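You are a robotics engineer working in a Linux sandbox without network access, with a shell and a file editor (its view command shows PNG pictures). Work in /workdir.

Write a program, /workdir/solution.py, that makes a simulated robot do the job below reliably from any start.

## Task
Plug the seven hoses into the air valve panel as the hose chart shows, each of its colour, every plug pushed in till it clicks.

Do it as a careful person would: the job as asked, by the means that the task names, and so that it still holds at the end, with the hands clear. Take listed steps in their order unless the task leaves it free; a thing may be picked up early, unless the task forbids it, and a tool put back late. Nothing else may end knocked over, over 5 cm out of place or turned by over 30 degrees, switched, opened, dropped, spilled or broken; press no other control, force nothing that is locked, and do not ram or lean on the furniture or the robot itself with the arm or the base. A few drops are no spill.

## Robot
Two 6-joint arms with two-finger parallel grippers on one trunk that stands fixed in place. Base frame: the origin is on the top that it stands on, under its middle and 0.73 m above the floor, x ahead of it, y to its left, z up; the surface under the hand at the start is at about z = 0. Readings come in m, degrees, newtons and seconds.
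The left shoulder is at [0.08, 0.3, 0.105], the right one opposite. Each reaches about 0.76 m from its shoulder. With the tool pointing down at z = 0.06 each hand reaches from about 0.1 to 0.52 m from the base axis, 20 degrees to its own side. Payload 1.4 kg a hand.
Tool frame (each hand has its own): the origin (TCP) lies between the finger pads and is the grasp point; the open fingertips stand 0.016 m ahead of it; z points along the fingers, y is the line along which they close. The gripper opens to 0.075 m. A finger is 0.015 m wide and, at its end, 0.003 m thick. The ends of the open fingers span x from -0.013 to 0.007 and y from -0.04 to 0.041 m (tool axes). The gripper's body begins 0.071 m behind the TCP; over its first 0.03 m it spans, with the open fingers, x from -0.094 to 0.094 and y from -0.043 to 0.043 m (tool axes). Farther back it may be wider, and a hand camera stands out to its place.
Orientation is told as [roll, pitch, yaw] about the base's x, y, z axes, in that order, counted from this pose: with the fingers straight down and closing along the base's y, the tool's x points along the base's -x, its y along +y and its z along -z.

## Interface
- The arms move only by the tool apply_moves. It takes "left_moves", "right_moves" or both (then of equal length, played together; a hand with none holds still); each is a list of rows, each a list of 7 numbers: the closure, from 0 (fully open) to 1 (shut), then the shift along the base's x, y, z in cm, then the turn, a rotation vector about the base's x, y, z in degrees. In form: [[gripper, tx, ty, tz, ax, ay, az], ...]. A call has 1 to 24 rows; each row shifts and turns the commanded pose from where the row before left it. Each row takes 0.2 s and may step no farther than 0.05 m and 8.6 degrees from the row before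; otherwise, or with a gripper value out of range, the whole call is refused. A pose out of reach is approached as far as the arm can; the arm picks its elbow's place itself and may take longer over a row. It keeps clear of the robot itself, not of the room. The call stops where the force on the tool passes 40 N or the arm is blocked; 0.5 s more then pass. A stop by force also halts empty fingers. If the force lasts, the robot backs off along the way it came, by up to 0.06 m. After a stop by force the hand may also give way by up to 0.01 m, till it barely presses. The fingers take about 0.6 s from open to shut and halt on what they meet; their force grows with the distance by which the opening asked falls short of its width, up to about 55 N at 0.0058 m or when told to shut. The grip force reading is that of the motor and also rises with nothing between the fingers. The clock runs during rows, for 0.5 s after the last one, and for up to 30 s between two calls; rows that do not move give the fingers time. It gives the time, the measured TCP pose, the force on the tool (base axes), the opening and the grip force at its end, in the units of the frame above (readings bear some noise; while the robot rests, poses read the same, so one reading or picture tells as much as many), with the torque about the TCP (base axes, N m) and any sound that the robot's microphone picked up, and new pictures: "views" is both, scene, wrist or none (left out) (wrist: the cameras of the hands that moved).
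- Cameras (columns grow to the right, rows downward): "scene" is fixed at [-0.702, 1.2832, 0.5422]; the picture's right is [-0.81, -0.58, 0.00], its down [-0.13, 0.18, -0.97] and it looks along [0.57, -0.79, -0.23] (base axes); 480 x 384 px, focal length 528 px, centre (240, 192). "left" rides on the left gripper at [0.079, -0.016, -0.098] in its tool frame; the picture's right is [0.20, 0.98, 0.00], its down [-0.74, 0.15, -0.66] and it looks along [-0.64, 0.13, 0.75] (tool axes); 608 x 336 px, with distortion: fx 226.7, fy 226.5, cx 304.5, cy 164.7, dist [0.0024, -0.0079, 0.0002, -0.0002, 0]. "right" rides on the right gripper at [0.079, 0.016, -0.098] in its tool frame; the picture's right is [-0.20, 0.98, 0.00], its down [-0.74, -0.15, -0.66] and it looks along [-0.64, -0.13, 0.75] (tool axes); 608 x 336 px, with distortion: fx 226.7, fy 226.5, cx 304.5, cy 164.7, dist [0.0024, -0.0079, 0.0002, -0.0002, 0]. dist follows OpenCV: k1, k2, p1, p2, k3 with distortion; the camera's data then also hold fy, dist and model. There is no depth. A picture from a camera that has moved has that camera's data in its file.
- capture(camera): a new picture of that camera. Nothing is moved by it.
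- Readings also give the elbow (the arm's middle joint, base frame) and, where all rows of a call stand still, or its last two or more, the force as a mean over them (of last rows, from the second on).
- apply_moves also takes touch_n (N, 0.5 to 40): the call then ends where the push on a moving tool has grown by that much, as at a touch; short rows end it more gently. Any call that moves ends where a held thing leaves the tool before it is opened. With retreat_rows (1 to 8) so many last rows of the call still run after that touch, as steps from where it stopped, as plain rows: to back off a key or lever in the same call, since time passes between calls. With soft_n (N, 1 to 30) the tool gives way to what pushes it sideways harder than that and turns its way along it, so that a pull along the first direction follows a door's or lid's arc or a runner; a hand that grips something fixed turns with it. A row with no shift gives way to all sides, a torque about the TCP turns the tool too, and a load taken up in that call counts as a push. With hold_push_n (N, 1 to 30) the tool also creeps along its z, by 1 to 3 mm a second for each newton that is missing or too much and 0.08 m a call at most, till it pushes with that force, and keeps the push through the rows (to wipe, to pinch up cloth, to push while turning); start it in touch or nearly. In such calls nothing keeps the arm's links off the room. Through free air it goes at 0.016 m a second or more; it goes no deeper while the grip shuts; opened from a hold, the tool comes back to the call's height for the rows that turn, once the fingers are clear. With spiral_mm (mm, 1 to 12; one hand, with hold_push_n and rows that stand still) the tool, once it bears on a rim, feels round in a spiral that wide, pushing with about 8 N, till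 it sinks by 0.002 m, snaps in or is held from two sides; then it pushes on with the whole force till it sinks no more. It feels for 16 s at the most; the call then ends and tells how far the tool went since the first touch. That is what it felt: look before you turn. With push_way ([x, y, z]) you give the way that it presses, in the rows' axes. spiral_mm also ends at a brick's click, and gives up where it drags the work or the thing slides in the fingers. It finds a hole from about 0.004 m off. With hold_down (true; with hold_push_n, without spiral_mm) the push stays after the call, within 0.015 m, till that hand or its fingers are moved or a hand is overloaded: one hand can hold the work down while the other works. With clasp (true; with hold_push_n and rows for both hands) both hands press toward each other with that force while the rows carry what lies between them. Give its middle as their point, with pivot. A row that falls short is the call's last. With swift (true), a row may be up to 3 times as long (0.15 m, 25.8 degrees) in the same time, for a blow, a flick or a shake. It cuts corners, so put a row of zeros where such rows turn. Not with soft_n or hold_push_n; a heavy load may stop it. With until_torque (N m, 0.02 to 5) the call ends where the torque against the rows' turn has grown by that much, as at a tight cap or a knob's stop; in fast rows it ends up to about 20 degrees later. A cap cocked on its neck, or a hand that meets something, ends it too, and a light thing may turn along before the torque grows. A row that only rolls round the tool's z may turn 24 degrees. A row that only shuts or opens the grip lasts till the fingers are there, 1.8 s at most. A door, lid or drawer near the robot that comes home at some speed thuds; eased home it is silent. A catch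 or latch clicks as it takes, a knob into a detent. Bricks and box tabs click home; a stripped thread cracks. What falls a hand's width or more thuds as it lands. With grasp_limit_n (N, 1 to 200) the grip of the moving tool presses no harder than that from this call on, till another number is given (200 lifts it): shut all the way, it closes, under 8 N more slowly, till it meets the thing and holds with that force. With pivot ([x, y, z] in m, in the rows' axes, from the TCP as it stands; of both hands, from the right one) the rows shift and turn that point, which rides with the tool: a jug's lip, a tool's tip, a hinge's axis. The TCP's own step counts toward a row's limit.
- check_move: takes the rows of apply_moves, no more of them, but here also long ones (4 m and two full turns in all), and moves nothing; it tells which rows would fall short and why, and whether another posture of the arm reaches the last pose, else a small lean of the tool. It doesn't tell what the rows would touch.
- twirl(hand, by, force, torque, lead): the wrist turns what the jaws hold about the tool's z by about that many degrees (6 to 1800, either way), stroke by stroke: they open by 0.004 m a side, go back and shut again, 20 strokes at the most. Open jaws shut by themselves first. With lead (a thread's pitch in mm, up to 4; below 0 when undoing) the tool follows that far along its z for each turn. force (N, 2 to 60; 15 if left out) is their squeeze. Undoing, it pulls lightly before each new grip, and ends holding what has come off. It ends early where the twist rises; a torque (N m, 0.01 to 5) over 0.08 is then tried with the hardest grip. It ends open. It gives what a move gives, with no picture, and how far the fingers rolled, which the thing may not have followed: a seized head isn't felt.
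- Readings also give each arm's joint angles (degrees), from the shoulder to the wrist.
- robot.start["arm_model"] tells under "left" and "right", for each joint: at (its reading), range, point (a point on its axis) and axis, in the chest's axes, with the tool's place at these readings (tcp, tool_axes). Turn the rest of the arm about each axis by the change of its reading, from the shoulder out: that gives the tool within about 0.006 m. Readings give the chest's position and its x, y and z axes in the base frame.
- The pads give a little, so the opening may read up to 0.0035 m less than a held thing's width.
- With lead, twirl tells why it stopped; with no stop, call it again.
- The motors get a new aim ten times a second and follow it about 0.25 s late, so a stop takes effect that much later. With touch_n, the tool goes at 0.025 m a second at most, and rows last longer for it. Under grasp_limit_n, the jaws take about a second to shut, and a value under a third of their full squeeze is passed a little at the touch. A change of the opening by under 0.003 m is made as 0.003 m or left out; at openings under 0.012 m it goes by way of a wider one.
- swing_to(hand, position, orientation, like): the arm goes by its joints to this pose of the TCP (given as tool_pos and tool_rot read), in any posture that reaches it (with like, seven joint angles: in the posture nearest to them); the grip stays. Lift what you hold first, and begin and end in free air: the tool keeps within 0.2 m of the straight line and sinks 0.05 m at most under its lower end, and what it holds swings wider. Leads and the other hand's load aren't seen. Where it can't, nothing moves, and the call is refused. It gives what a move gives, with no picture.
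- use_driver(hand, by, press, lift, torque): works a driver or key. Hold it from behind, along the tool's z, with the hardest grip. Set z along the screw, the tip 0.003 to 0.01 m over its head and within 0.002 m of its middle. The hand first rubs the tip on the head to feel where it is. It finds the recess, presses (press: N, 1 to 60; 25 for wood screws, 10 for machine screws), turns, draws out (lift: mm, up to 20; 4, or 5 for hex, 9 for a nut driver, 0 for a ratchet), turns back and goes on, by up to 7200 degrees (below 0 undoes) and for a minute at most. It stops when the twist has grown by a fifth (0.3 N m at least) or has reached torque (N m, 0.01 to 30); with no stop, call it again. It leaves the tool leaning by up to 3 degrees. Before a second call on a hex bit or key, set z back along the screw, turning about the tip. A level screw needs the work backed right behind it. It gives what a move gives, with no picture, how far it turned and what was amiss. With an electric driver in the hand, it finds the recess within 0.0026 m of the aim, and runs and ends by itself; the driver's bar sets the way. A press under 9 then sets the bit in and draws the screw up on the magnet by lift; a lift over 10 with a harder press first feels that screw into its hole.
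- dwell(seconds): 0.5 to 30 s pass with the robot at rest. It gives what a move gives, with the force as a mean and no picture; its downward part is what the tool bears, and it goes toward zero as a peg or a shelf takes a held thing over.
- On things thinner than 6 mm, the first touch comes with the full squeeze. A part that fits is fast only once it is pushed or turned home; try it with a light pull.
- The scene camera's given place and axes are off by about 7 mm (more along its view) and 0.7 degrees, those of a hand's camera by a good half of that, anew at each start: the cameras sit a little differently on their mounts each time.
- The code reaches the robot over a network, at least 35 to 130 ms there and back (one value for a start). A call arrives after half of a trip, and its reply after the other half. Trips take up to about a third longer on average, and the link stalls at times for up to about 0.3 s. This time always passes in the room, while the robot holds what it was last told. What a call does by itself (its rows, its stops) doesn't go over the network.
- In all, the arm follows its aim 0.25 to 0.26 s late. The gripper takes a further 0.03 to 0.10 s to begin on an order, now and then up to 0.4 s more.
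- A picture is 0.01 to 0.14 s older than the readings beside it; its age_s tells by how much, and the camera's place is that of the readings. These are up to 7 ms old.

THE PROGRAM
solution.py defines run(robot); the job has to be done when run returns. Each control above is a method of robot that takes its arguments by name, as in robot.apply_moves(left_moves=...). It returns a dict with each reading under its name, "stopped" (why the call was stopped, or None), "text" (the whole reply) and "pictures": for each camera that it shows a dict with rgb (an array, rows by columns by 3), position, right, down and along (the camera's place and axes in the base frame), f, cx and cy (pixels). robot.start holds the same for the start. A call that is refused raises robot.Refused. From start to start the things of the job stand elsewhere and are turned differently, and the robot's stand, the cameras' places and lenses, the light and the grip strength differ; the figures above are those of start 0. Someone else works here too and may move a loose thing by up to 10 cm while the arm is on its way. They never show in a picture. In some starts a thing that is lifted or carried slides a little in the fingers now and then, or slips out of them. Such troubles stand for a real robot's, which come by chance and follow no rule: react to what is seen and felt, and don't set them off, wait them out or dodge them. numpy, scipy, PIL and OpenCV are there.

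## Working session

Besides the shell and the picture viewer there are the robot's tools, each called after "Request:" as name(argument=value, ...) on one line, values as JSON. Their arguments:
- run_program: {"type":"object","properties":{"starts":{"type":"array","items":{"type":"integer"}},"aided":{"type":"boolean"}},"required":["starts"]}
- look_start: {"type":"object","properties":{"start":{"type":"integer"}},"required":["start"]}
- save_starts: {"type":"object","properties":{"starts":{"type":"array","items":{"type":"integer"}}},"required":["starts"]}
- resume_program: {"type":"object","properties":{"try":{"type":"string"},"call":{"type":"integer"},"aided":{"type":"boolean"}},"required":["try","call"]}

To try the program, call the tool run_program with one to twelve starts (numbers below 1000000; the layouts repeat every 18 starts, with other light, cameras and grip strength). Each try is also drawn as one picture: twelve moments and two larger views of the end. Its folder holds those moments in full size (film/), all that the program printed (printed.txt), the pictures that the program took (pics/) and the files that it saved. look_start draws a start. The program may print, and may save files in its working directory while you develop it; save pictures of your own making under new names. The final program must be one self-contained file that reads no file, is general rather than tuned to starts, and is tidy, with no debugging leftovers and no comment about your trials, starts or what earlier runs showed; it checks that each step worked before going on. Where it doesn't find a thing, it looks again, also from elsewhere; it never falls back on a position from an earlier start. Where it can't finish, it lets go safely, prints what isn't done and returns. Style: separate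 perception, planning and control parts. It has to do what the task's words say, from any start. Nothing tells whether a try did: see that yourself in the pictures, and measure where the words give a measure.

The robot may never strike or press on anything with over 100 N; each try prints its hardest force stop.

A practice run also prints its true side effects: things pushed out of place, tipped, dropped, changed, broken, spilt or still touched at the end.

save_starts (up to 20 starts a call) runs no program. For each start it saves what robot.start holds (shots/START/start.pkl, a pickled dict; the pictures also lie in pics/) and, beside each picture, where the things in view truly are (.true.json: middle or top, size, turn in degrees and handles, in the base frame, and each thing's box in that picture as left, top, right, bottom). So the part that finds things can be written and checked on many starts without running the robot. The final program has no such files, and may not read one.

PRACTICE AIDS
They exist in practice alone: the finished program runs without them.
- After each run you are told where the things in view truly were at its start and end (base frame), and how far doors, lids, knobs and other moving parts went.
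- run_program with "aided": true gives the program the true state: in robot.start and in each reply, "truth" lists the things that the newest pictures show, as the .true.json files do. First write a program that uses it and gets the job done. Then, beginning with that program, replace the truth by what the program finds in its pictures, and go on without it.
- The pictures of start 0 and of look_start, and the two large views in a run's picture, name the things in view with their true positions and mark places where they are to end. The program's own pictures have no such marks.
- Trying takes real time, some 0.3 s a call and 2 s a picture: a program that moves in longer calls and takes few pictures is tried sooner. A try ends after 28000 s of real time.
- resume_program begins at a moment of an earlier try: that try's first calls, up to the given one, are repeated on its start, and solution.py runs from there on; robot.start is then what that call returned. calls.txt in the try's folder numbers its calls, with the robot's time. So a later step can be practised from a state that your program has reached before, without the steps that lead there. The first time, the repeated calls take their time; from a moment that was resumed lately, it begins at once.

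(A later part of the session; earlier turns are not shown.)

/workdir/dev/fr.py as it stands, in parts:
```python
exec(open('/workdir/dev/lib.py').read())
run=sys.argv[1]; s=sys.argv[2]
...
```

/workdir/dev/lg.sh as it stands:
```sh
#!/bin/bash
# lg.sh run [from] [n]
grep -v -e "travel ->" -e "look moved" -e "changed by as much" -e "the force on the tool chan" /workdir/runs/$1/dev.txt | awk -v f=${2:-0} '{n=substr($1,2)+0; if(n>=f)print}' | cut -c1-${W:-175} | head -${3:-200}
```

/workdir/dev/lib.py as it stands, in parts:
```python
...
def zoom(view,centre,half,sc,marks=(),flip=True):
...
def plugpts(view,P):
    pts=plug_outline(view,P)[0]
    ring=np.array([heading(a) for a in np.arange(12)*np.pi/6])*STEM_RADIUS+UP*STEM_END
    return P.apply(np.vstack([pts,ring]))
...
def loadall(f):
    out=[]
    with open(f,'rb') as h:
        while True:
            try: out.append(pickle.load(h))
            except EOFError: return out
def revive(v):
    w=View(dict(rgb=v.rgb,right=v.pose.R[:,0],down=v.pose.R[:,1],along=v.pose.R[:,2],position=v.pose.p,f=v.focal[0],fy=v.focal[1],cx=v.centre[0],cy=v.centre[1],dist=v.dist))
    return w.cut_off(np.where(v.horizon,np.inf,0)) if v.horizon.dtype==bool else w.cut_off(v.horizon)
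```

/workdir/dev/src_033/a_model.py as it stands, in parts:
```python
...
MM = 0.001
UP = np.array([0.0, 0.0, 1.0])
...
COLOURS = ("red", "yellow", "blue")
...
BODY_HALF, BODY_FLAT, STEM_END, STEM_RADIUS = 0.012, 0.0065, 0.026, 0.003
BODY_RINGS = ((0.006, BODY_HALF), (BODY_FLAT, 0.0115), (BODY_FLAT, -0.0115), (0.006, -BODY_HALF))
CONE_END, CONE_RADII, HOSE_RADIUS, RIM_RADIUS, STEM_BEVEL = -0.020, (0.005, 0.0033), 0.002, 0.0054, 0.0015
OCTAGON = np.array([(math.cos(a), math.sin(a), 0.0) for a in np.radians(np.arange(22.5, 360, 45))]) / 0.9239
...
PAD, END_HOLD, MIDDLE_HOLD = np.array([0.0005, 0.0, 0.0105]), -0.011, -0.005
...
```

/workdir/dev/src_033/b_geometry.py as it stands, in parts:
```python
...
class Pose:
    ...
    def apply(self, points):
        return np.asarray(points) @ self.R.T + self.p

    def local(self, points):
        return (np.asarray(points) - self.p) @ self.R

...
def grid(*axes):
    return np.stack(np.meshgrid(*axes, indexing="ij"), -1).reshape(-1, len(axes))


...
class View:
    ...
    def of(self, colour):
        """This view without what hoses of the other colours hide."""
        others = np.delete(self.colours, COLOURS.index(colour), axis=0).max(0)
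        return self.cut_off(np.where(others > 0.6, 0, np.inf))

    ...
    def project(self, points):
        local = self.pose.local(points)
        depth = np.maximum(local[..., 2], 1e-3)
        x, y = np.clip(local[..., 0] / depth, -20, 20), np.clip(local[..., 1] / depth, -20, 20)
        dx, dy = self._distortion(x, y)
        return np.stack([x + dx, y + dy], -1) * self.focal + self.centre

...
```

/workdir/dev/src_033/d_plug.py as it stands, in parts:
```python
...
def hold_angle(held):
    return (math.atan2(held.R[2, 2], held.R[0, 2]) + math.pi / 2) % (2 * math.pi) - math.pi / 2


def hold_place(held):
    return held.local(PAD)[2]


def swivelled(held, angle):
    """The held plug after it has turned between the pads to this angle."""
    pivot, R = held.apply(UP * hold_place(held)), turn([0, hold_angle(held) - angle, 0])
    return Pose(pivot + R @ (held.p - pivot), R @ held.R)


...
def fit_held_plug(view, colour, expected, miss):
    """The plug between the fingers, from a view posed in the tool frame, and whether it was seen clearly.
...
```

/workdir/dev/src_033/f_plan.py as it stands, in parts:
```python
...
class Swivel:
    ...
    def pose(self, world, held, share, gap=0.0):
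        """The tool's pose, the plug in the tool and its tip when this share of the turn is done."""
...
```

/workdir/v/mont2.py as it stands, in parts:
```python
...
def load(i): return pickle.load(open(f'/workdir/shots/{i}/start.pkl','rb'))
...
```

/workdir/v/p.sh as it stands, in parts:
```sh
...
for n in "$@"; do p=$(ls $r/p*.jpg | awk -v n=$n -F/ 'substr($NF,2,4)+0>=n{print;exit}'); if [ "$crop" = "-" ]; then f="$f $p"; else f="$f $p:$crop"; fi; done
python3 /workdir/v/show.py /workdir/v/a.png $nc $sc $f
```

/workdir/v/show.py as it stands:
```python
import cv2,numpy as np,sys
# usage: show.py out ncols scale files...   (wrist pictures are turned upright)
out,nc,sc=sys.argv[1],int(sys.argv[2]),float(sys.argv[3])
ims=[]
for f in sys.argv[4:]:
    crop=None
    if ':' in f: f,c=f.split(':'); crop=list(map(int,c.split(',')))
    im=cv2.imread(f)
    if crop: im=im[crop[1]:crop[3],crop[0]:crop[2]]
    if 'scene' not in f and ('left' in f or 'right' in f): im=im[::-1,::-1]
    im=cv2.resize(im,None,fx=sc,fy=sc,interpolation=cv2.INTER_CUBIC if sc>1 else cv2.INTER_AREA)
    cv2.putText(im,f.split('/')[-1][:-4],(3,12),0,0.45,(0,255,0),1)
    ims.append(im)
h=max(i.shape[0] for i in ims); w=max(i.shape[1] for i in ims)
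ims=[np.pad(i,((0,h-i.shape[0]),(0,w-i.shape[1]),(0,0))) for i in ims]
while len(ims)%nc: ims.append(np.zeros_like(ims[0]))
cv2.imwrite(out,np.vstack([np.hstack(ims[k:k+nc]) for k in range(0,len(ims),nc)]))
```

```bash
cd /workdir; cat > dev/t20.py <<'EOF'
exec(open('/workdir/dev/lib.py').read())
run=sys.argv[1]; want=[int(a) for a in sys.argv[2:]]
ims=[]
for n,side,v,colour,exp,tool,truth,w in loadall(f'/workdir/runs/{run}/held.pkl'):
    if n in want:
        v=revive(v); h,c=fit_held_plug(v,colour,exp,off_pads)
        marks=[(plugpts(v,exp),(0,255,0))]+([(plugpts(v,h),(255,255,255))] if h else [])
        im=zoom(v,np.array([0,0,0.015]),(40,55),4,marks,flip=False); cv2.putText(im,'%d %s e%.0f'%(n,side[0],math.degrees(hold_angle(exp))),(3,14),0,0.5,(255,255,255),1); ims.append(im)
while len(ims)%4: ims.append(ims[0]*0)
cv2.imwrite('/workdir/v/a.png',np.vstack([np.hstack(ims[k:k+4]) for k in range(0,len(ims),4)]))
EOF
python3 dev/t20.py 033_start38 902 904 910 179 185 188 255 261
```

```text
(no output)
```

View /workdir/v/a.png

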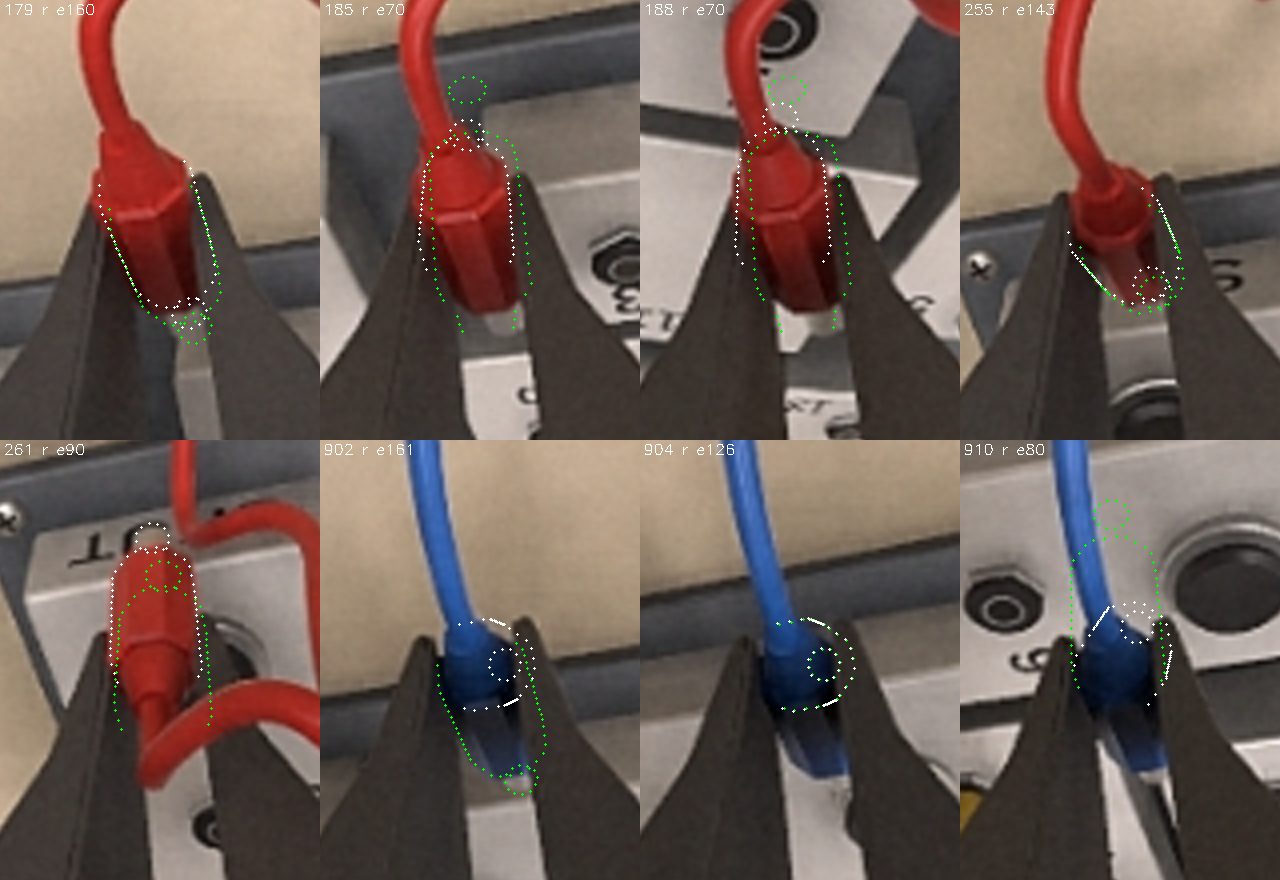

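```bash
cd /workdir; ls runs/*/held.pkl | tr '\n' ' '; cat > dev/t21.py <<'EOF'
exec(open('/workdir/dev/lib.py').read())
S=[]
for f in sorted(glob.glob('/workdir/runs/03*/held.pkl'))+sorted(glob.glob('/workdir/runs/02[89]*/held.pkl')):
    for n,side,v,colour,exp,tool,truth,w in loadall(f):
        P=[t for t in truth if t['name']==colour+' hose plug']; lab=None; c=None
        if P:
            t=min(P,key=lambda t:np.linalg.norm(tool.local(np.array(t['centre']))-[0,0,0.015]))
            c=tool.local(np.array(t['centre']))
            if np.linalg.norm(c-[0,0,0.015])<0.028 and abs(c[1])<0.009:
                phis=np.arange(-60,240); ax=np.c_[np.cos(np.radians(phis)),0*phis,np.sin(np.radians(phis))]
                tilt=np.degrees(np.arccos(np.clip(-(ax@tool.R.T)[:,2],-1,1)))
                e=np.abs(tilt-t['tilt'])+0.8*np.linalg.norm((PAD+0.014*ax-c)[:,::2],axis=1)*1000
                lab=phis[e.argmin()]
        S.append((f.split('/')[3],n,side,v,colour,exp,w,lab,c))
print(len(S),sum(s[7] is not None for s in S))
pickle.dump(S,open('/workdir/dev/heldset.pkl','wb'))
for s in S:
    if s[7] is not None and abs(s[7]-math.degrees(hold_angle(s[5])))>22: print(s[0],s[1],s[7],round(math.degrees(hold_angle(s[5]))),end=' | ')
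EOF
python3 dev/t21.py; ls -la dev/heldset.pkl
```

```text
runs/023_start0/held.pkl runs/023_start10/held.pkl runs/023_start16/held.pkl runs/023_start2/held.pkl runs/025_start0/held.pkl runs/025_start10/held.pkl runs/025_start16/held.pkl runs/025_start2/held.pkl runs/026_start0/held.pkl runs/026_start16/held.pkl runs/026_start2/held.pkl runs/026_start5/held.pkl runs/027_start1/held.pkl runs/027_start2/held.pkl runs/027_start4/held.pkl runs/029_start1/held.pkl runs/029_start4/held.pkl runs/030_start0/held.pkl runs/030_start16/held.pkl runs/030_start2/held.pkl runs/030_start5/held.pkl runs/031_start0/held.pkl runs/031_start16/held.pkl runs/031_start2/held.pkl runs/031_start5/held.pkl runs/033_start36/held.pkl runs/033_start38/held.pkl runs/033_start46/held.pkl runs/033_start52/held.pkl 459 298
033_start36 451 110 80 | 033_start36 459 43 80 | 033_start36 538 58 80 | 033_start38 188 164 70 | 033_start38 193 164 70 | 033_start38 198 164 70 | 033_start38 203 165 70 | 033_start38 206 165 70 | 033_start38 216 164 70 | 033_start38 628 179 70 | 033_start38 631 179 104 | 033_start38 636 179 104 | 033_start38 641 178 97 | 033_start38 644 178 98 | 033_start38 662 179 108 | 033_start38 904 160 126 | 033_start38 910 158 80 | 033_start38 912 157 114 | 033_start38 918 158 80 | 033_start38 920 158 114 | 033_start38 926 159 80 | 033_start38 928 159 114 | 033_start38 934 159 80 | 033_start38 936 158 114 | 033_start38 942 159 80 | -rw-r--r-- 1 agent agent 375497070 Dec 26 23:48 dev/heldset.pkl
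```

```bash
cd /workdir; cat > dev/t22.py <<'EOF'
exec(open('/workdir/dev/lib.py').read())
S=pickle.load(open('/workdir/dev/heldset.pkl','rb'))
CONE_RINGS=((CONE_RADII[0],-BODY_HALF),(CONE_RADII[1],CONE_END))
STEM_RINGS=((STEM_RADIUS,BODY_HALF),(STEM_RADIUS,STEM_END))
def evid(view,colour):
    col=view.colours[COLOURS.index(colour)]
    return col
def sil(view,pose,parts,origin,shape):
    mask=np.zeros(shape,np.uint8)
    for k,rings in parts:
        px=view.project(pose.apply(np.vstack([OCTAGON*r+UP*z for r,z in rings])))-origin
        cv2.fillConvexPoly(mask,cv2.convexHull(np.rint(16*px).astype(np.int32)),k,shift=4)
    return mask
def table(view,colour,exp):
    view=view.of(colour); c=np.rint(view.project(PAD)).astype(int); o=c-[45,75]; box=np.s_[o[1]:o[1]+150,o[0]:o[0]+90]
    col=view.colours[COLOURS.index(colour)][box]; vis=view.horizon[box]>0; grey=view.grey[box]
    hit=np.clip(col/0.6,0,1)*vis; miss=(1-np.clip(col/0.6,0,1))*vis; missb=miss*np.clip((grey-40)/60,0.25,1)
    out=[]; e=hold_angle(exp)
    angles=e+np.arange(-24,25)*0.12; angles=angles[(angles>-0.7)&(angles<3.85)]
    for a in angles:
        sw=swivelled(exp,a)
        for along,lat in grid(np.arange(-8,9,2),(-3,0,3)):
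            g=sw@Pose(np.array([0,lat,along])*MM,np.eye(3))
            m=sil(view,g,((2,STEM_RINGS),(1,CONE_RINGS),(1,BODY_RINGS)),o,col.shape)
            b=m==1; s=m==2
            out.append((a,a-e,along,lat,hit[b].sum(),miss[b].sum(),missb[b].sum(),hit[s].sum(),miss[s].sum()))
    return np.array(out)
k=int(sys.argv[1]); R={}
t=time.time()
for i,s in enumerate(S):
    if i%2==k: R[i]=table(revive(s[3]),s[4],s[5])
print(time.time()-t)
pickle.dump(R,open(f'/workdir/dev/tab{k}.pkl','wb'))
EOF
python3 dev/t22.py 0 & python3 dev/t22.py 1; wait
```

```text
46.59768986701965
46.97283911705017
```

```bash
cd /workdir; cat > dev/t23.py <<'EOF'
import pickle,numpy as np,math,os,itertools
R={**pickle.load(open('/workdir/dev/tab0.pkl','rb')),**pickle.load(open('/workdir/dev/tab1.pkl','rb'))}
if not os.path.exists('/workdir/dev/meta.pkl'):
    exec(open('/workdir/dev/lib.py').read())
    S=pickle.load(open('/workdir/dev/heldset.pkl','rb'))
    M=[]
    for s in S:
        h,c=fit_held_plug(revive(s[3]),s[4],s[5],off_pads)
        M.append((s[0],s[1],s[4],math.degrees(hold_angle(s[5])),s[7],None if h is None else math.degrees(hold_angle(h)),c,hold_place(s[5])*1000))
    pickle.dump(M,open('/workdir/dev/meta.pkl','wb'))
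M=pickle.load(open('/workdir/dev/meta.pkl','rb'))
def ev(wm,wb,ws,wsm,pa,cap,pl,plat,show=False):
    E=[];EA=[]
    for i,m in enumerate(M):
        T=R[i]; a,d,al,lat,hit,miss,missb,sh,sm=T.T
        sc=hit-wm*miss-wb*missb-ws*sh+wsm*sm-np.minimum(pa*np.abs(d),cap)-25*(np.abs(d)>0.05)-pl*(al/3)**2-plat*(lat/3)**2
        j=sc.argmax(); est=math.degrees(a[j])
        lab=m[4] if m[4] is not None else (m[5] if m[6] else None)
        if lab is not None: E.append(est-lab)
        if show and ((lab is not None and abs(est-lab)>20) or (lab is None and abs(est-m[3])>20)): print(m[0],m[1],m[2],'exp %.0f lab %s old %s new %.0f al %.0f lat %.0f hit %.0f miss %.0f'%(m[3],m[4],m[5] and round(m[5]),est,al[j],lat[j],hit[j],missb[j]))
    E=np.abs(E); return (E>30).sum(),(E>18).sum(),round(np.minimum(E,30).mean(),2),len(E)
if __name__=='__main__':
    print('old',sum(abs(m[5]-m[4])>30 for m in M if m[4] is not None and m[5] is not None))
    res=[]
    for p in itertools.product((0,0.5,1.0),(0.5,1.0,1.5),(0.5,1.5),(0,0.3),(50,100),(40,80),(8,),(15,50)):
        res.append((ev(*p),p))
    res.sort(key=lambda r:r[0][0]*3+r[0][1]+r[0][2]*5)
    for r in res[:10]: print(r)
    ev(*res[0][1],show=True)
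EOF
python3 dev/t23.py
```

```text
old 25
((np.int64(6), np.int64(30), np.float64(5.13), 389), (0, 1.5, 1.5, 0, 100, 80, 8, 50))
((np.int64(6), np.int64(31), np.float64(5.29), 389), (0.5, 1.5, 1.5, 0, 50, 40, 8, 15))
((np.int64(7), np.int64(30), np.float64(5.19), 389), (0, 1.5, 1.5, 0, 100, 80, 8, 15))
((np.int64(8), np.int64(29), np.float64(5.12), 389), (0, 1.5, 0.5, 0, 100, 80, 8, 15))
((np.int64(9), np.int64(28), np.float64(4.83), 389), (0.5, 1.5, 1.5, 0, 100, 80, 8, 15))
((np.int64(9), np.int64(28), np.float64(5.11), 389), (0, 1.5, 0.5, 0, 100, 80, 8, 50))
((np.int64(9), np.int64(29), np.float64(4.98), 389), (1.0, 1.0, 1.5, 0, 100, 80, 8, 15))
((np.int64(8), np.int64(31), np.float64(5.23), 389), (0.5, 1.5, 0.5, 0, 50, 40, 8, 15))
((np.int64(8), np.int64(32), np.float64(5.36), 389), (0.5, 1.5, 1.5, 0, 50, 80, 8, 15))
((np.int64(8), np.int64(33), np.float64(5.31), 389), (0, 1.5, 0.5, 0, 50, 80, 8, 15))
030_start0 29 red exp 60 lab None old 84 new 101 al 2 lat 0 hit 465 miss 56
030_start0 33 red exp 60 lab None old 83 new 108 al 2 lat 0 hit 407 miss 44
030_start0 37 red exp 60 lab None old 83 new 136 al -2 lat 0 hit 384 miss 25
030_start0 41 red exp 60 lab None old 76 new 129 al -2 lat 0 hit 345 miss 10
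030_start0 55 red exp 60 lab None old 80 new 81 al 4 lat 0 hit 644 miss 116
030_start0 141 red exp 45 lab 38 old 45 new 59 al 2 lat 0 hit 1015 miss 17
031_start0 97 red exp 92 lab None old 99 new 65 al -6 lat 0 hit 857 miss 46
031_start0 101 red exp 99 lab None old 99 new 58 al -4 lat 0 hit 918 miss 18
031_start2 227 red exp 150 lab None old 179 new 184 al -2 lat 0 hit 802 miss 18
031_start5 202 red exp 83 lab None old 62 new 83 al 0 lat 0 hit 735 miss 17
033_start36 276 red exp 100 lab 83 old 83 new 59 al 2 lat 0 hit 850 miss 20
033_start38 185 red exp 70 lab None old 94 new 166 al -4 lat 0 hit 806 miss 23
033_start38 206 red exp 70 lab 165 old 97 new 214 al -6 lat 0 hit 833 miss 82
033_start38 216 red exp 70 lab 164 old 97 new 214 al -4 lat 0 hit 817 miss 100
033_start38 261 red exp 90 lab None old 88 new 62 al 4 lat 0 hit 941 miss 31
033_start38 416 yellow exp 170 lab 170 old 170 new 191 al -4 lat 0 hit 841 miss 8
033_start38 509 yellow exp 80 lab 81 old 80 new 59 al -6 lat 0 hit 947 miss 15
033_start38 641 yellow exp 97 lab 178 old 98 new 208 al 6 lat 0 hit 844 miss 58
033_start38 644 yellow exp 98 lab 178 old 108 new 202 al 8 lat 0 hit 847 miss 43
033_start38 804 blue exp 171 lab 171 old 171 new 198 al -6 lat 0 hit 827 miss 59
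033_start38 912 blue exp 114 lab 157 old 114 new 114 al 0 lat 0 hit 332 miss 47
033_start38 928 blue exp 114 lab 159 old 114 new 114 al -4 lat 0 hit 339 miss 42
033_start38 1028 blue exp 80 lab 65 old 96 new 101 al 0 lat 0 hit 538 miss 7
033_start38 1032 blue exp 103 lab 97 old 85 new 69 al 0 lat 0 hit 783 miss 24
033_start38 1038 blue exp 70 lab 55 old 83 new 84 al 2 lat 0 hit 706 miss 24
033_start46 824 blue exp 102 lab 99 old 102 new 75 al 0 lat 0 hit 744 miss 48
033_start46 1007 blue exp 90 lab 107 old 75 new 83 al 0 lat 0 hit 790 miss 28
033_start52 230 red exp 80 lab None old 109 new 197 al 0 lat 0 hit 876 miss 38
033_start52 232 red exp 109 lab None old 109 new 219 al 0 lat 0 hit 873 miss 33
033_start52 238 red exp 80 lab None old 109 new 204 al 4 lat 0 hit 896 miss 42
033_start52 240 red exp 109 lab None old 109 new 212 al 4 lat 0 hit 896 miss 33
033_start52 246 red exp 80 lab None old 84 new 204 al 6 lat 0 hit 835 miss 54
033_start52 590 yellow exp 80 lab 81 old 81 new 60 al -2 lat 0 hit 1020 miss 5
033_start52 594 yellow exp 80 lab 81 old 80 new 60 al -2 lat 0 hit 1013 miss 6
033_start52 922 blue exp 80 lab 81 old 80 new 60 al -2 lat 0 hit 894 miss 45
029_start1 59 yellow exp 82 lab 82 old 81 new 61 al -4 lat 0 hit 900 miss 36
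029_start1 107 yellow exp 82 lab 82 old 81 new 61 al -4 lat 0 hit 884 miss 32
029_start4 28 yellow exp 79 lab 80 old 79 new 58 al -4 lat 0 hit 1003 miss 32
029_start4 37 yellow exp 79 lab 78 old 79 new 52 al -4 lat 0 hit 1035 miss 22
029_start4 46 yellow exp 80 lab 79 old 79 new 52 al -4 lat 0 hit 1028 miss 45
029_start4 54 yellow exp 79 lab 79 old 78 new 52 al -4 lat 0 hit 1035 miss 21
```

```bash
cd /workdir; W=200 dev/lg.sh 033_start52 212 24; echo; W=200 dev/lg.sh 033_start38 609 14; python3 dev/t20.py 033_start52 224 230 232 238 240 246 287 293
```

```text
[212]  insert -> True (327.4s)
[212] plug_in ==== (Hose(colour='red', sockets=(11, 13)), None, 0.0) sim 329 real 935 pics 44
[214]  survey -> [1, 4, 6] dot True (8.1s)
[214]  take left red [304. 461.   6.] ax[-8.4  5.5 -0. ] sc 0.95 | p[-10.5   0.   10.5] phi 180 along -11.0 | tool [313. 457.  17.] h 147 lean 11
[216]   find_again -> True red [303. 460.   6.] ax[-8.1  5.9  0. ] sc 0.95 drop 0.0 err [ -2.8  -1.4 -44. ]  
[219]   find_again -> True red [304. 459.   6.] ax[-7.9  6.1  0. ] sc 0.95 drop 1.6 err [ 0.7 -0.4 -4.6]  (1.6s)
[221]  take -> p[-9.9 -0.  13.8] phi 181 along -10.4 w 11.9 (21.5s)
[221]  stand_up [-105.  -36.] sense 1 slope 25 end 80
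[224]   measure_held -> p[-9.9  0.  13.8] phi 181 along -10.4 w 11.8  
[230]    UNCLEAR p[-4.2  0.  22.6] phi 109 along -13.0
[230]   measure_held -> p[-4.2  0.  22.6] phi 109 along -13.0 w 11.9  
[230]  stand_up [-105.  131.] sense 1 slope 70 end 80
[232]    UNCLEAR p[-3.2  0.  19.8] phi 109 along -10.0
[232]   measure_held -> p[-3.2  0.  19.8] phi 109 along -10.0 w 11.8  
[238]    UNCLEAR p[-2.4  0.  17.9] phi 109 along -8.0
[238]   measure_held -> p[-2.4  0.  17.9] phi 109 along -8.0 w 11.8  
[238]  stand_up [ 94. 144.] sense 1 slope 70 end 80
[240]    UNCLEAR p[-2.4  0.  17.9] phi 109 along -8.0
[240]   measure_held -> p[-2.4  0.  17.9] phi 109 along -8.0 w 11.9  
[246]    UNCLEAR p[ 0.7 -0.  12.9] phi 84 along -2.4
[246]   measure_held -> p[ 1.8 -0.1 17.7] phi 80 along -7.3 w 11.9  
[246]  insert 13 [407. 396.  69.] h -90 lean 10 land [408. 560.  10.]
[247]     HELD UP q [ -39.4   28.1   76.9   69.5   71.4 -101.8] goal [ -42.2   28.9   74.3   59.8   81.1 -103.7] from [ -18.2   13.6   83.2   76.9   79.2 -106.9] 8 "time_s: 397.8\nleft_tool_pos: [0.39
[247]     TROUBLE run the left arm was held up

[609]  insert -> True (96.4s)
[609] plug_in ==== (Hose(colour='yellow', sockets=(7, 8)), None, 0.8) sim 1069 real 2866 pics 156
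[613]   find_plugs -> 2 views: yellow [ 405. -201.    1.] ax[ 9.1 -4.2 -0.1] sc 0.88 
[613]  scan -> yellow [ 405. -201.    1.] ax[ 9.1 -4.2 -0.1] sc 0.88| truth d[ 1. -1.  5.] tilt 90 (est 89) (15.8s)
[613]  take right yellow [ 405. -201.    1.] ax[ 9.1 -4.2 -0.1] sc 0.88 | p[-10.5   0.   10.5] phi 180 along -11.0 | tool [ 396. -197.   12.] h -25 lean 3
[615]   find_again -> True yellow [ 407. -202.    1.] ax[ 9.1 -4.1 -0. ] sc 0.88 drop 0.0 err [ -0.6  -3.8 -47.9] | truth d[-1.  1.  5.] tilt 90 (est 90) 
[618]   find_again -> True yellow [ 409. -203.    1.] ax[ 9.2 -4.  -0. ] sc 0.88 drop -0.7 err [ 2.7  0.9 -3.9] | truth d[-3.  1.  5.] tilt 90 (est 90) 
[620]  take -> p[-12.5   0.   15.5] phi 180 along -13.0 w 11.9 (24.7s)
[620]  stand_up [-105.  -36.] sense 1 slope 25 end 70
[622]   measure_held -> p[-11.5   0.   15.5] phi 180 along -12.0 w 11.9 | truth d[-2.  1.  6.] tilt 66 (est 66) 
[628]    UNCLEAR p[-3.3  0.  19.5] phi 104 along -9.7
[628]   measure_held -> p[-3.3  0.  19.5] phi 104 along -9.7 w 11.9 | truth d[ 1.  1. 13.] tilt 113 (est 38) 
[628]  insert 8 [361.  86.  71.] h 165 lean 14 land None
[631]    UNCLEAR p[-2.3  0.  15.7] phi 104 along -5.7
```

View /workdir/v/a.png

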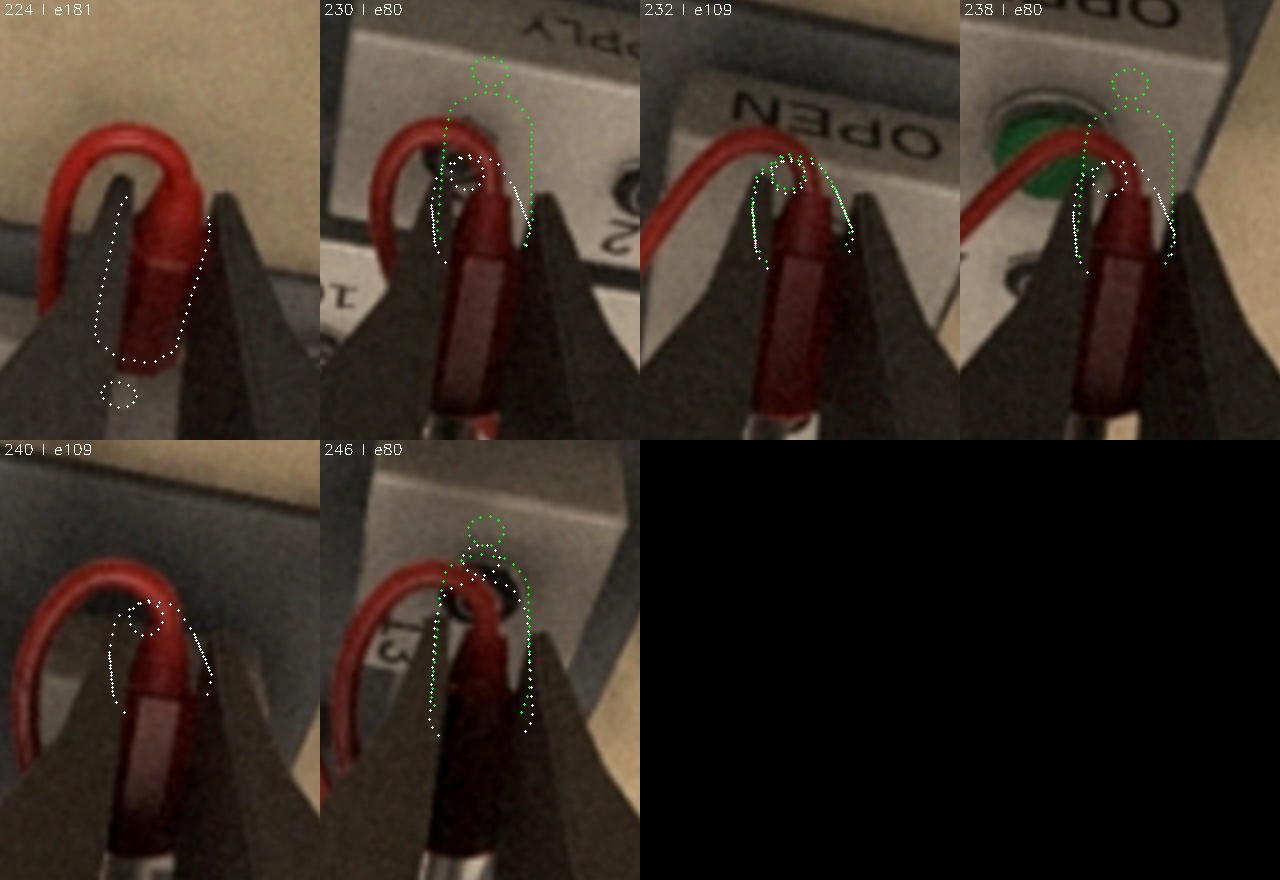

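```bash
cd /workdir; cat > dev/st2.py <<'EOF'
import re,sys
for run in sys.argv[1:]:
    L=[l for l in open(f'/workdir/runs/{run}/dev.txt').read().split('\n') if 'look moved' not in l and 'travel ->' not in l and 'changed by as' not in l and 'tool chan' not in l]; print(run)
    out=None
    for i,l in enumerate(L):
        g=re.search(r'insert (\d+) \[',l)
        if g:
            if out: print(out)
            out=' %s s%s:'%(l.split()[0],g[1])
        if out is None: continue
        g=re.search(r'dip after (\d+) nudges from \[([^]]*)\] to \[([^]]*)\] tilt.*F \[([^]]*)\]',l)
        if g:
            z=float(g[3].split()[2]); F=float(g[4].split()[2])
            out+=' %s%.1f'%('G' if 'see_pressed' in L[i+1] else '',z)+('(%.0f)'%F if 'see_pressed' in L[i+1] else '')
        g=re.search(r'press -> \(([^,]*), ([^)]*)\) tip \[([^]]*)\].*F \[([^]]*)\]',l)
        if g: out+=' P%s:%.1f(%.0f)'%(g[2],float(g[3].split()[2]),float(g[4].split()[2]))
        if 'snap' in l: out+=' SNAP'
        if 'STOP' in l: out+=' STOP'
        if 'UNCLEAR' in l: out+=' u'
        if 'TROUBLE' in l: out+=' !!'
    print(out)
EOF
python3 dev/st2.py 033_start36 033_start38 033_start46 033_start52 | cut -c1-230
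```

```text
033_start36
 [26] s1:
 [29] s1: G-0.7(3) -1.4 -4.5 SNAP P20:-18.2(25) P0:-13.8(6) u
 [68] s12: G-3.2(1) 0.9 -4.7 SNAP P20:-19.1(25) P0:-14.7(1)
 [97] s14: !! !! !!
 [160] s6: u G-3.4(2) -1.2 -1.6 -3.2 -3.6 P20:-15.4(29) P27:-16.9(32) P3:-8.5(2) SNAP P27:-23.9(25) P0:-14.8(0) !!
 [205] s6: G-1.4(5) -2.6 -5.1 SNAP P20:-19.9(26) P0:-13.4(2)
 [248] s12: G2.5(5) 1.8 -4.5 SNAP P20:-18.4(24) P0:-14.2(5)
 [274] s14:
 [276] s14: G-2.8(6) -0.3 -3.2 -5.2 SNAP P20:-19.2(23) P0:-13.8(1)
 [321] s13: u G-2.2(4) 1.1 -2.3 -2.1 -5.9 SNAP P20:-19.1(25) P0:-14.5(4) !!
 [381] s11: u G-3.6(4) 0.6 -4.9 SNAP P20:-19.0(24) P0:-13.7(1)
 [413] s5: u G-3.4(6) -2.1 -4.6 SNAP P20:-17.7(24) P0:-13.6(4) u u u
 [467] s10: G0.4(4) -3.1 -5.0 SNAP P20:-20.7(24) P0:-14.3(3)
 [497] s7: u G-2.4(3) -2.6 -4.6 SNAP P20:-18.5(26) P0:-14.3(3)
 [538] s8: G-0.7(4) -1.3 -2.1 -1.4 -2.4 -1.4 -5.8 SNAP P20:-23.6(26) P0:-14.0(8)
 [583] s2: G-1.7(3) -2.4 -4.1 SNAP P20:-17.8(25) P0:-13.9(2) !!
 [659] s9: G-1.5(2) u -1.7 -2.8 1.0 -4.8 STOP SNAP P20:-13.5(3) P0:-12.8(4)
 [701] s1: G-0.4(3) -1.4 -4.9 SNAP P20:-18.7(24) P0:-14.1(2) u
 [741] s4: !! !! u u
 [796] s4: G0.9(4) -1.5 -3.9 SNAP P20:-17.9(24) P0:-12.8(6)
 [829] s6: G-1.6(6) -3.8 SNAP P20:-18.4(22) P0:-13.9(-0)
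 [876] s3: G3.0(8) u -3.1 -5.0 SNAP P20:-19.2(25) P0:-13.9(3)
033_start38
 [27] s5: G-2.6(4) -1.6 -3.8 SNAP P20:-18.1(26) P0:-14.1(3) !!
 [57] s5: u G-2.5(3) -1.8 -4.5 SNAP P20:-19.0(25) P0:-14.5(5) !! !! STOP !!
 [146] s2: !! u
 [185] s1: u -6.8 u -6.4 u -9.7 u G-1.3(1) u -7.5 P20:-26.3(22) P27:-30.4(26) P3:-18.7(-2) u P27:-29.0(23) P0:-23.8(-1) !! !!
 [261] s6: -5.5 G-4.4(1) -3.1 -3.6 P20:-9.9(32) P27:-10.4(37) P3:-3.8(8) P27:-37.0(18) P0:-29.0(-2) !! STOP !!
 [331] s13: G2.2(4) -2.3 -4.6 SNAP P20:-16.2(24) P0:-13.7(-1)
 [382] s11: G-0.3(4) -0.3 -0.8 -1.3 -5.0 SNAP P20:-17.8(24) P0:-14.0(3)
 [422] s5: u G-2.4(2) -1.7 -4.6 SNAP P20:-18.5(26) P0:-13.9(4)
 [472] s10: G-2.2(6) -2.0 -5.8 SNAP P20:-18.2(26) P0:-14.0(5)
 [509] s7: !! !!
 [588] s7: G-2.7(3) -2.4 -4.6 SNAP P20:-17.6(26) P0:-14.6(1) u
 [628] s8: u -12.9 -8.6 u G0.6(1) -0.1 -5.2 P20:-19.8(20) P27:-22.5(27) P3:-9.1(-1) u P27:-26.9(26) P0:-16.9(-1) !!
 [696] s8: G3.0(6) -2.1 -4.9 P20:-18.8(28) P27:-19.7(37) P3:-11.3(4) u P27:-19.1(31) P0:-10.7(2) !!
 [761] s8: G-0.2(7) -1.6 -1.9 -1.9 -2.4 -1.7 -2.1 -3.5 SNAP P20:-19.0(25) P0:-14.2(1)
 [810] s2: !!
 [833] s2: G-1.6(2) -1.1 -3.7 SNAP P20:-17.3(25) P0:-14.0(4)
 [876] s9: G0.2(3) -1.7 -5.0 SNAP P20:-20.4(26) P0:-14.2(4) u u u u u !!
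 [965] s1: G-1.7(3) -1.6 -4.0 SNAP P20:-16.9(24) P0:-13.1(1) !! u
 [1028] s4: u u
 [1038] s4: G-4.4(3) -2.0 -4.0 SNAP P20:-16.5(26) P0:-13.6(2) !!
 [1115] s3: !! !! !! !! !! !! !! !! !! !! !! !! !! !! !! !! !!
 [1154] s3: G-0.3(4) -1.8 -5.4 STOP SNAP P20:-13.1(2) P0:-12.6(3)
 [1196] s6: G-3.3(9) -1.1 -1.8 -0.9 -1.7 3.2 -4.1 P20:-14.6(23) SNAP P27:-23.7(28) P0:-13.7(4)
033_start46
 [37] s3: G-1.5(3) -2.5 -4.2 SNAP P20:-18.3(25) P0:-13.3(2)
 [75] s12: G-1.7(4) -2.2 -5.2 SNAP P20:-19.9(25) P0:-14.4(4)
 [100] s14: u G-1.0(5) -3.1 -5.5 SNAP P20:-20.3(25) P0:-14.8(4) !! !! !! !! !! !! !! !! !!
 [640] s5: G-3.1(4) -0.8 -0.8 -1.3 -4.8 SNAP P20:-21.0(26) P0:-13.8(3)
 [682] s10: G-2.3(5) -2.4 -5.2 SNAP P20:-19.3(24) P0:-13.8(2)
 [714] s7: G-1.6(5) -3.5 STOP SNAP P20:-14.1(3) P0:-13.8(3)
 [753] s8: G0.8(4) -2.9 -5.6 SNAP P20:-19.3(27) P0:-14.4(7)
 [784] s2: G-0.8(5) -1.2 -1.9 -3.0 -6.8 SNAP P20:-19.0(25) P0:-13.6(1)
 [819] s9: u G2.7(9) u 2.9 2.5 -3.4 SNAP P20:-16.9(36) P0:-9.9(14)
 [865] s4: G-2.0(6) -3.5 SNAP P20:-18.1(23) P0:-13.5(2)
 [903] s1: G-0.5(6) -3.4 P20:-16.4(24) SNAP P27:-18.9(30) P0:-11.1(-1)
 [935] s6: G-3.0(3) 0.1 0.1 -0.0 -0.2 -2.7 -4.7 SNAP P20:-19.4(23) P0:-12.6(2) u u
 [1007] s3: G3.1(10) u -4.0 STOP SNAP P20:-13.4(4) P0:-13.0(2) !! !!
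 [1131] s13: G-3.3(1) -0.7 -0.3 -0.3 -0.7 -0.1 0.1 1.5 -3.2 SNAP P20:-17.5(23) P0:-12.3(0) !! !! !!
 [1254] s13: u G-2.2(2) u 0.2 -0.4 -1.4 -4.3 SNAP P20:-18.9(24) P0:-13.5(3) !!
 [1318] s11: u G0.6(4) u -2.8 -4.9 SNAP P20:-19.0(26) P0:-14.0(5)
033_start52
 [28] s5: u G0.4(6) -2.9 -4.9 SNAP P20:-19.9(25) P0:-13.7(4) !!
 [74] s5: u G-0.8(5) u -3.4 SNAP P20:-17.8(22) P0:-13.5(0)
 [116] s12: G4.1(7) -1.8 -5.9 STOP SNAP P20:-13.4(4) P0:-12.8(2)
 [143] s14: u G-3.9(3) -1.0 -1.3 -0.7 -0.7 -1.0 -1.7 -0.9 -2.0 -0.8 -1.4 -1.0 -1.9 G-1.5(5) -1.2 -1.9 -1.2 -1.9 -3.6 STOP SNAP P20:-13.7(3) P0:-13.2(4) u u u u u
 [246] s13: !! !! !!
 [398] s13: !! !! u
 [427] s13: !! !! !! !! !! !!
 [473] s5: G-2.5(4) -3.4 SNAP P20:-18.4(22) P0:-13.2(-1)
 [513] s10: G-2.2(5) -2.5 -4.7 STOP SNAP P20:-13.5(6) P0:-13.2(4)
 [550] s7: G-2.3(3) -1.7 -3.9 P20:-15.4(27) P27:-18.0(33) P3:-9.9(0) u STOP SNAP P27:-12.8(6) P0:-12.2(4) !!
 [587] s7: u G-1.4(4) -3.3 -4.9 STOP SNAP P20:-13.4(5) P0:-12.7(4) u
 [633] s8: u u u
 [643] s8:
 [645] s8: G1.2(7) -3.3 -4.6 SNAP P20:-16.7(25) P0:-13.8(1)
 [680] s2: G-1.7(2) -2.9 -3.9 SNAP P20:-16.9(24) P0:-12.5(1)
 [726] s9: G-2.1(4) -3.0 -5.2 SNAP P20:-18.3(24) P0:-13.7(2)
 [758] s4: G-2.3(4) -2.2 -4.7 SNAP P20:-18.9(25) P0:-13.2(3) !!
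 [817] s1: G1.9(9) -3.6 SNAP P20:-17.3(26) P0:-13.0(1) !!
 [855] s6: G-1.5(5) -1.5 -5.2 SNAP P20:-19.7(27) P0:-13.3(5) u u u u u
 [917] s3: G-1.0(7) -3.8 SNAP P20:-17.5(23) P0:-13.1(0) !! !! !! !! !! !! !! !! !! !! !! !! !! !! !! !! !! !!
```

```bash
cd /workdir; cat v/p.sh; ls runs/033_start46 | grep -E '^p0(89|90|91)'; ls runs/033_start38 | grep -E '^p0(69|70|71|76|77)'; v/p.sh 033_start46 2 2 "170,40,440,250" $(ls runs/033_start46 | grep -E '^p0(90|91)' | sed 's/p0*//; s/_.*//' | head -4) 2>&1 | tail -1; cp v/a.png v/b.png;  v/p.sh 033_start38 2 2 "170,40,440,250" $(ls runs/033_start38 | grep -E '^p0(69[6-9]|70|71|76[2-6])' | sed 's/p0*//; s/_.*//' | head -6)
```

```text
#!/bin/bash
# p.sh run ncols scale crop calls... 
r=$(ls -d /workdir/runs/$1* | head -1); nc=$2; sc=$3; crop=$4; shift 4; f=""
for n in "$@"; do p=$(ls $r/p*.jpg | awk -v n=$n -F/ 'substr($NF,2,4)+0>=n{print;exit}'); if [ "$crop" = "-" ]; then f="$f $p"; else f="$f $p:$crop"; fi; done
python3 /workdir/v/show.py /workdir/v/a.png $nc $sc $f
p0891_right.jpg
p0893_right.jpg
p0897_right.jpg
p0903_right.jpg
p0905_right.jpg
p0908_right.jpg
p0911_right.jpg
p0690_left.jpg
p0696_left.jpg
p0698_left.jpg
p0702_left.jpg
p0705_left.jpg
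p0713_left.jpg
p0761_left.jpg
p0764_left.jpg
p0767_left.jpg
p0770_left.jpg
```

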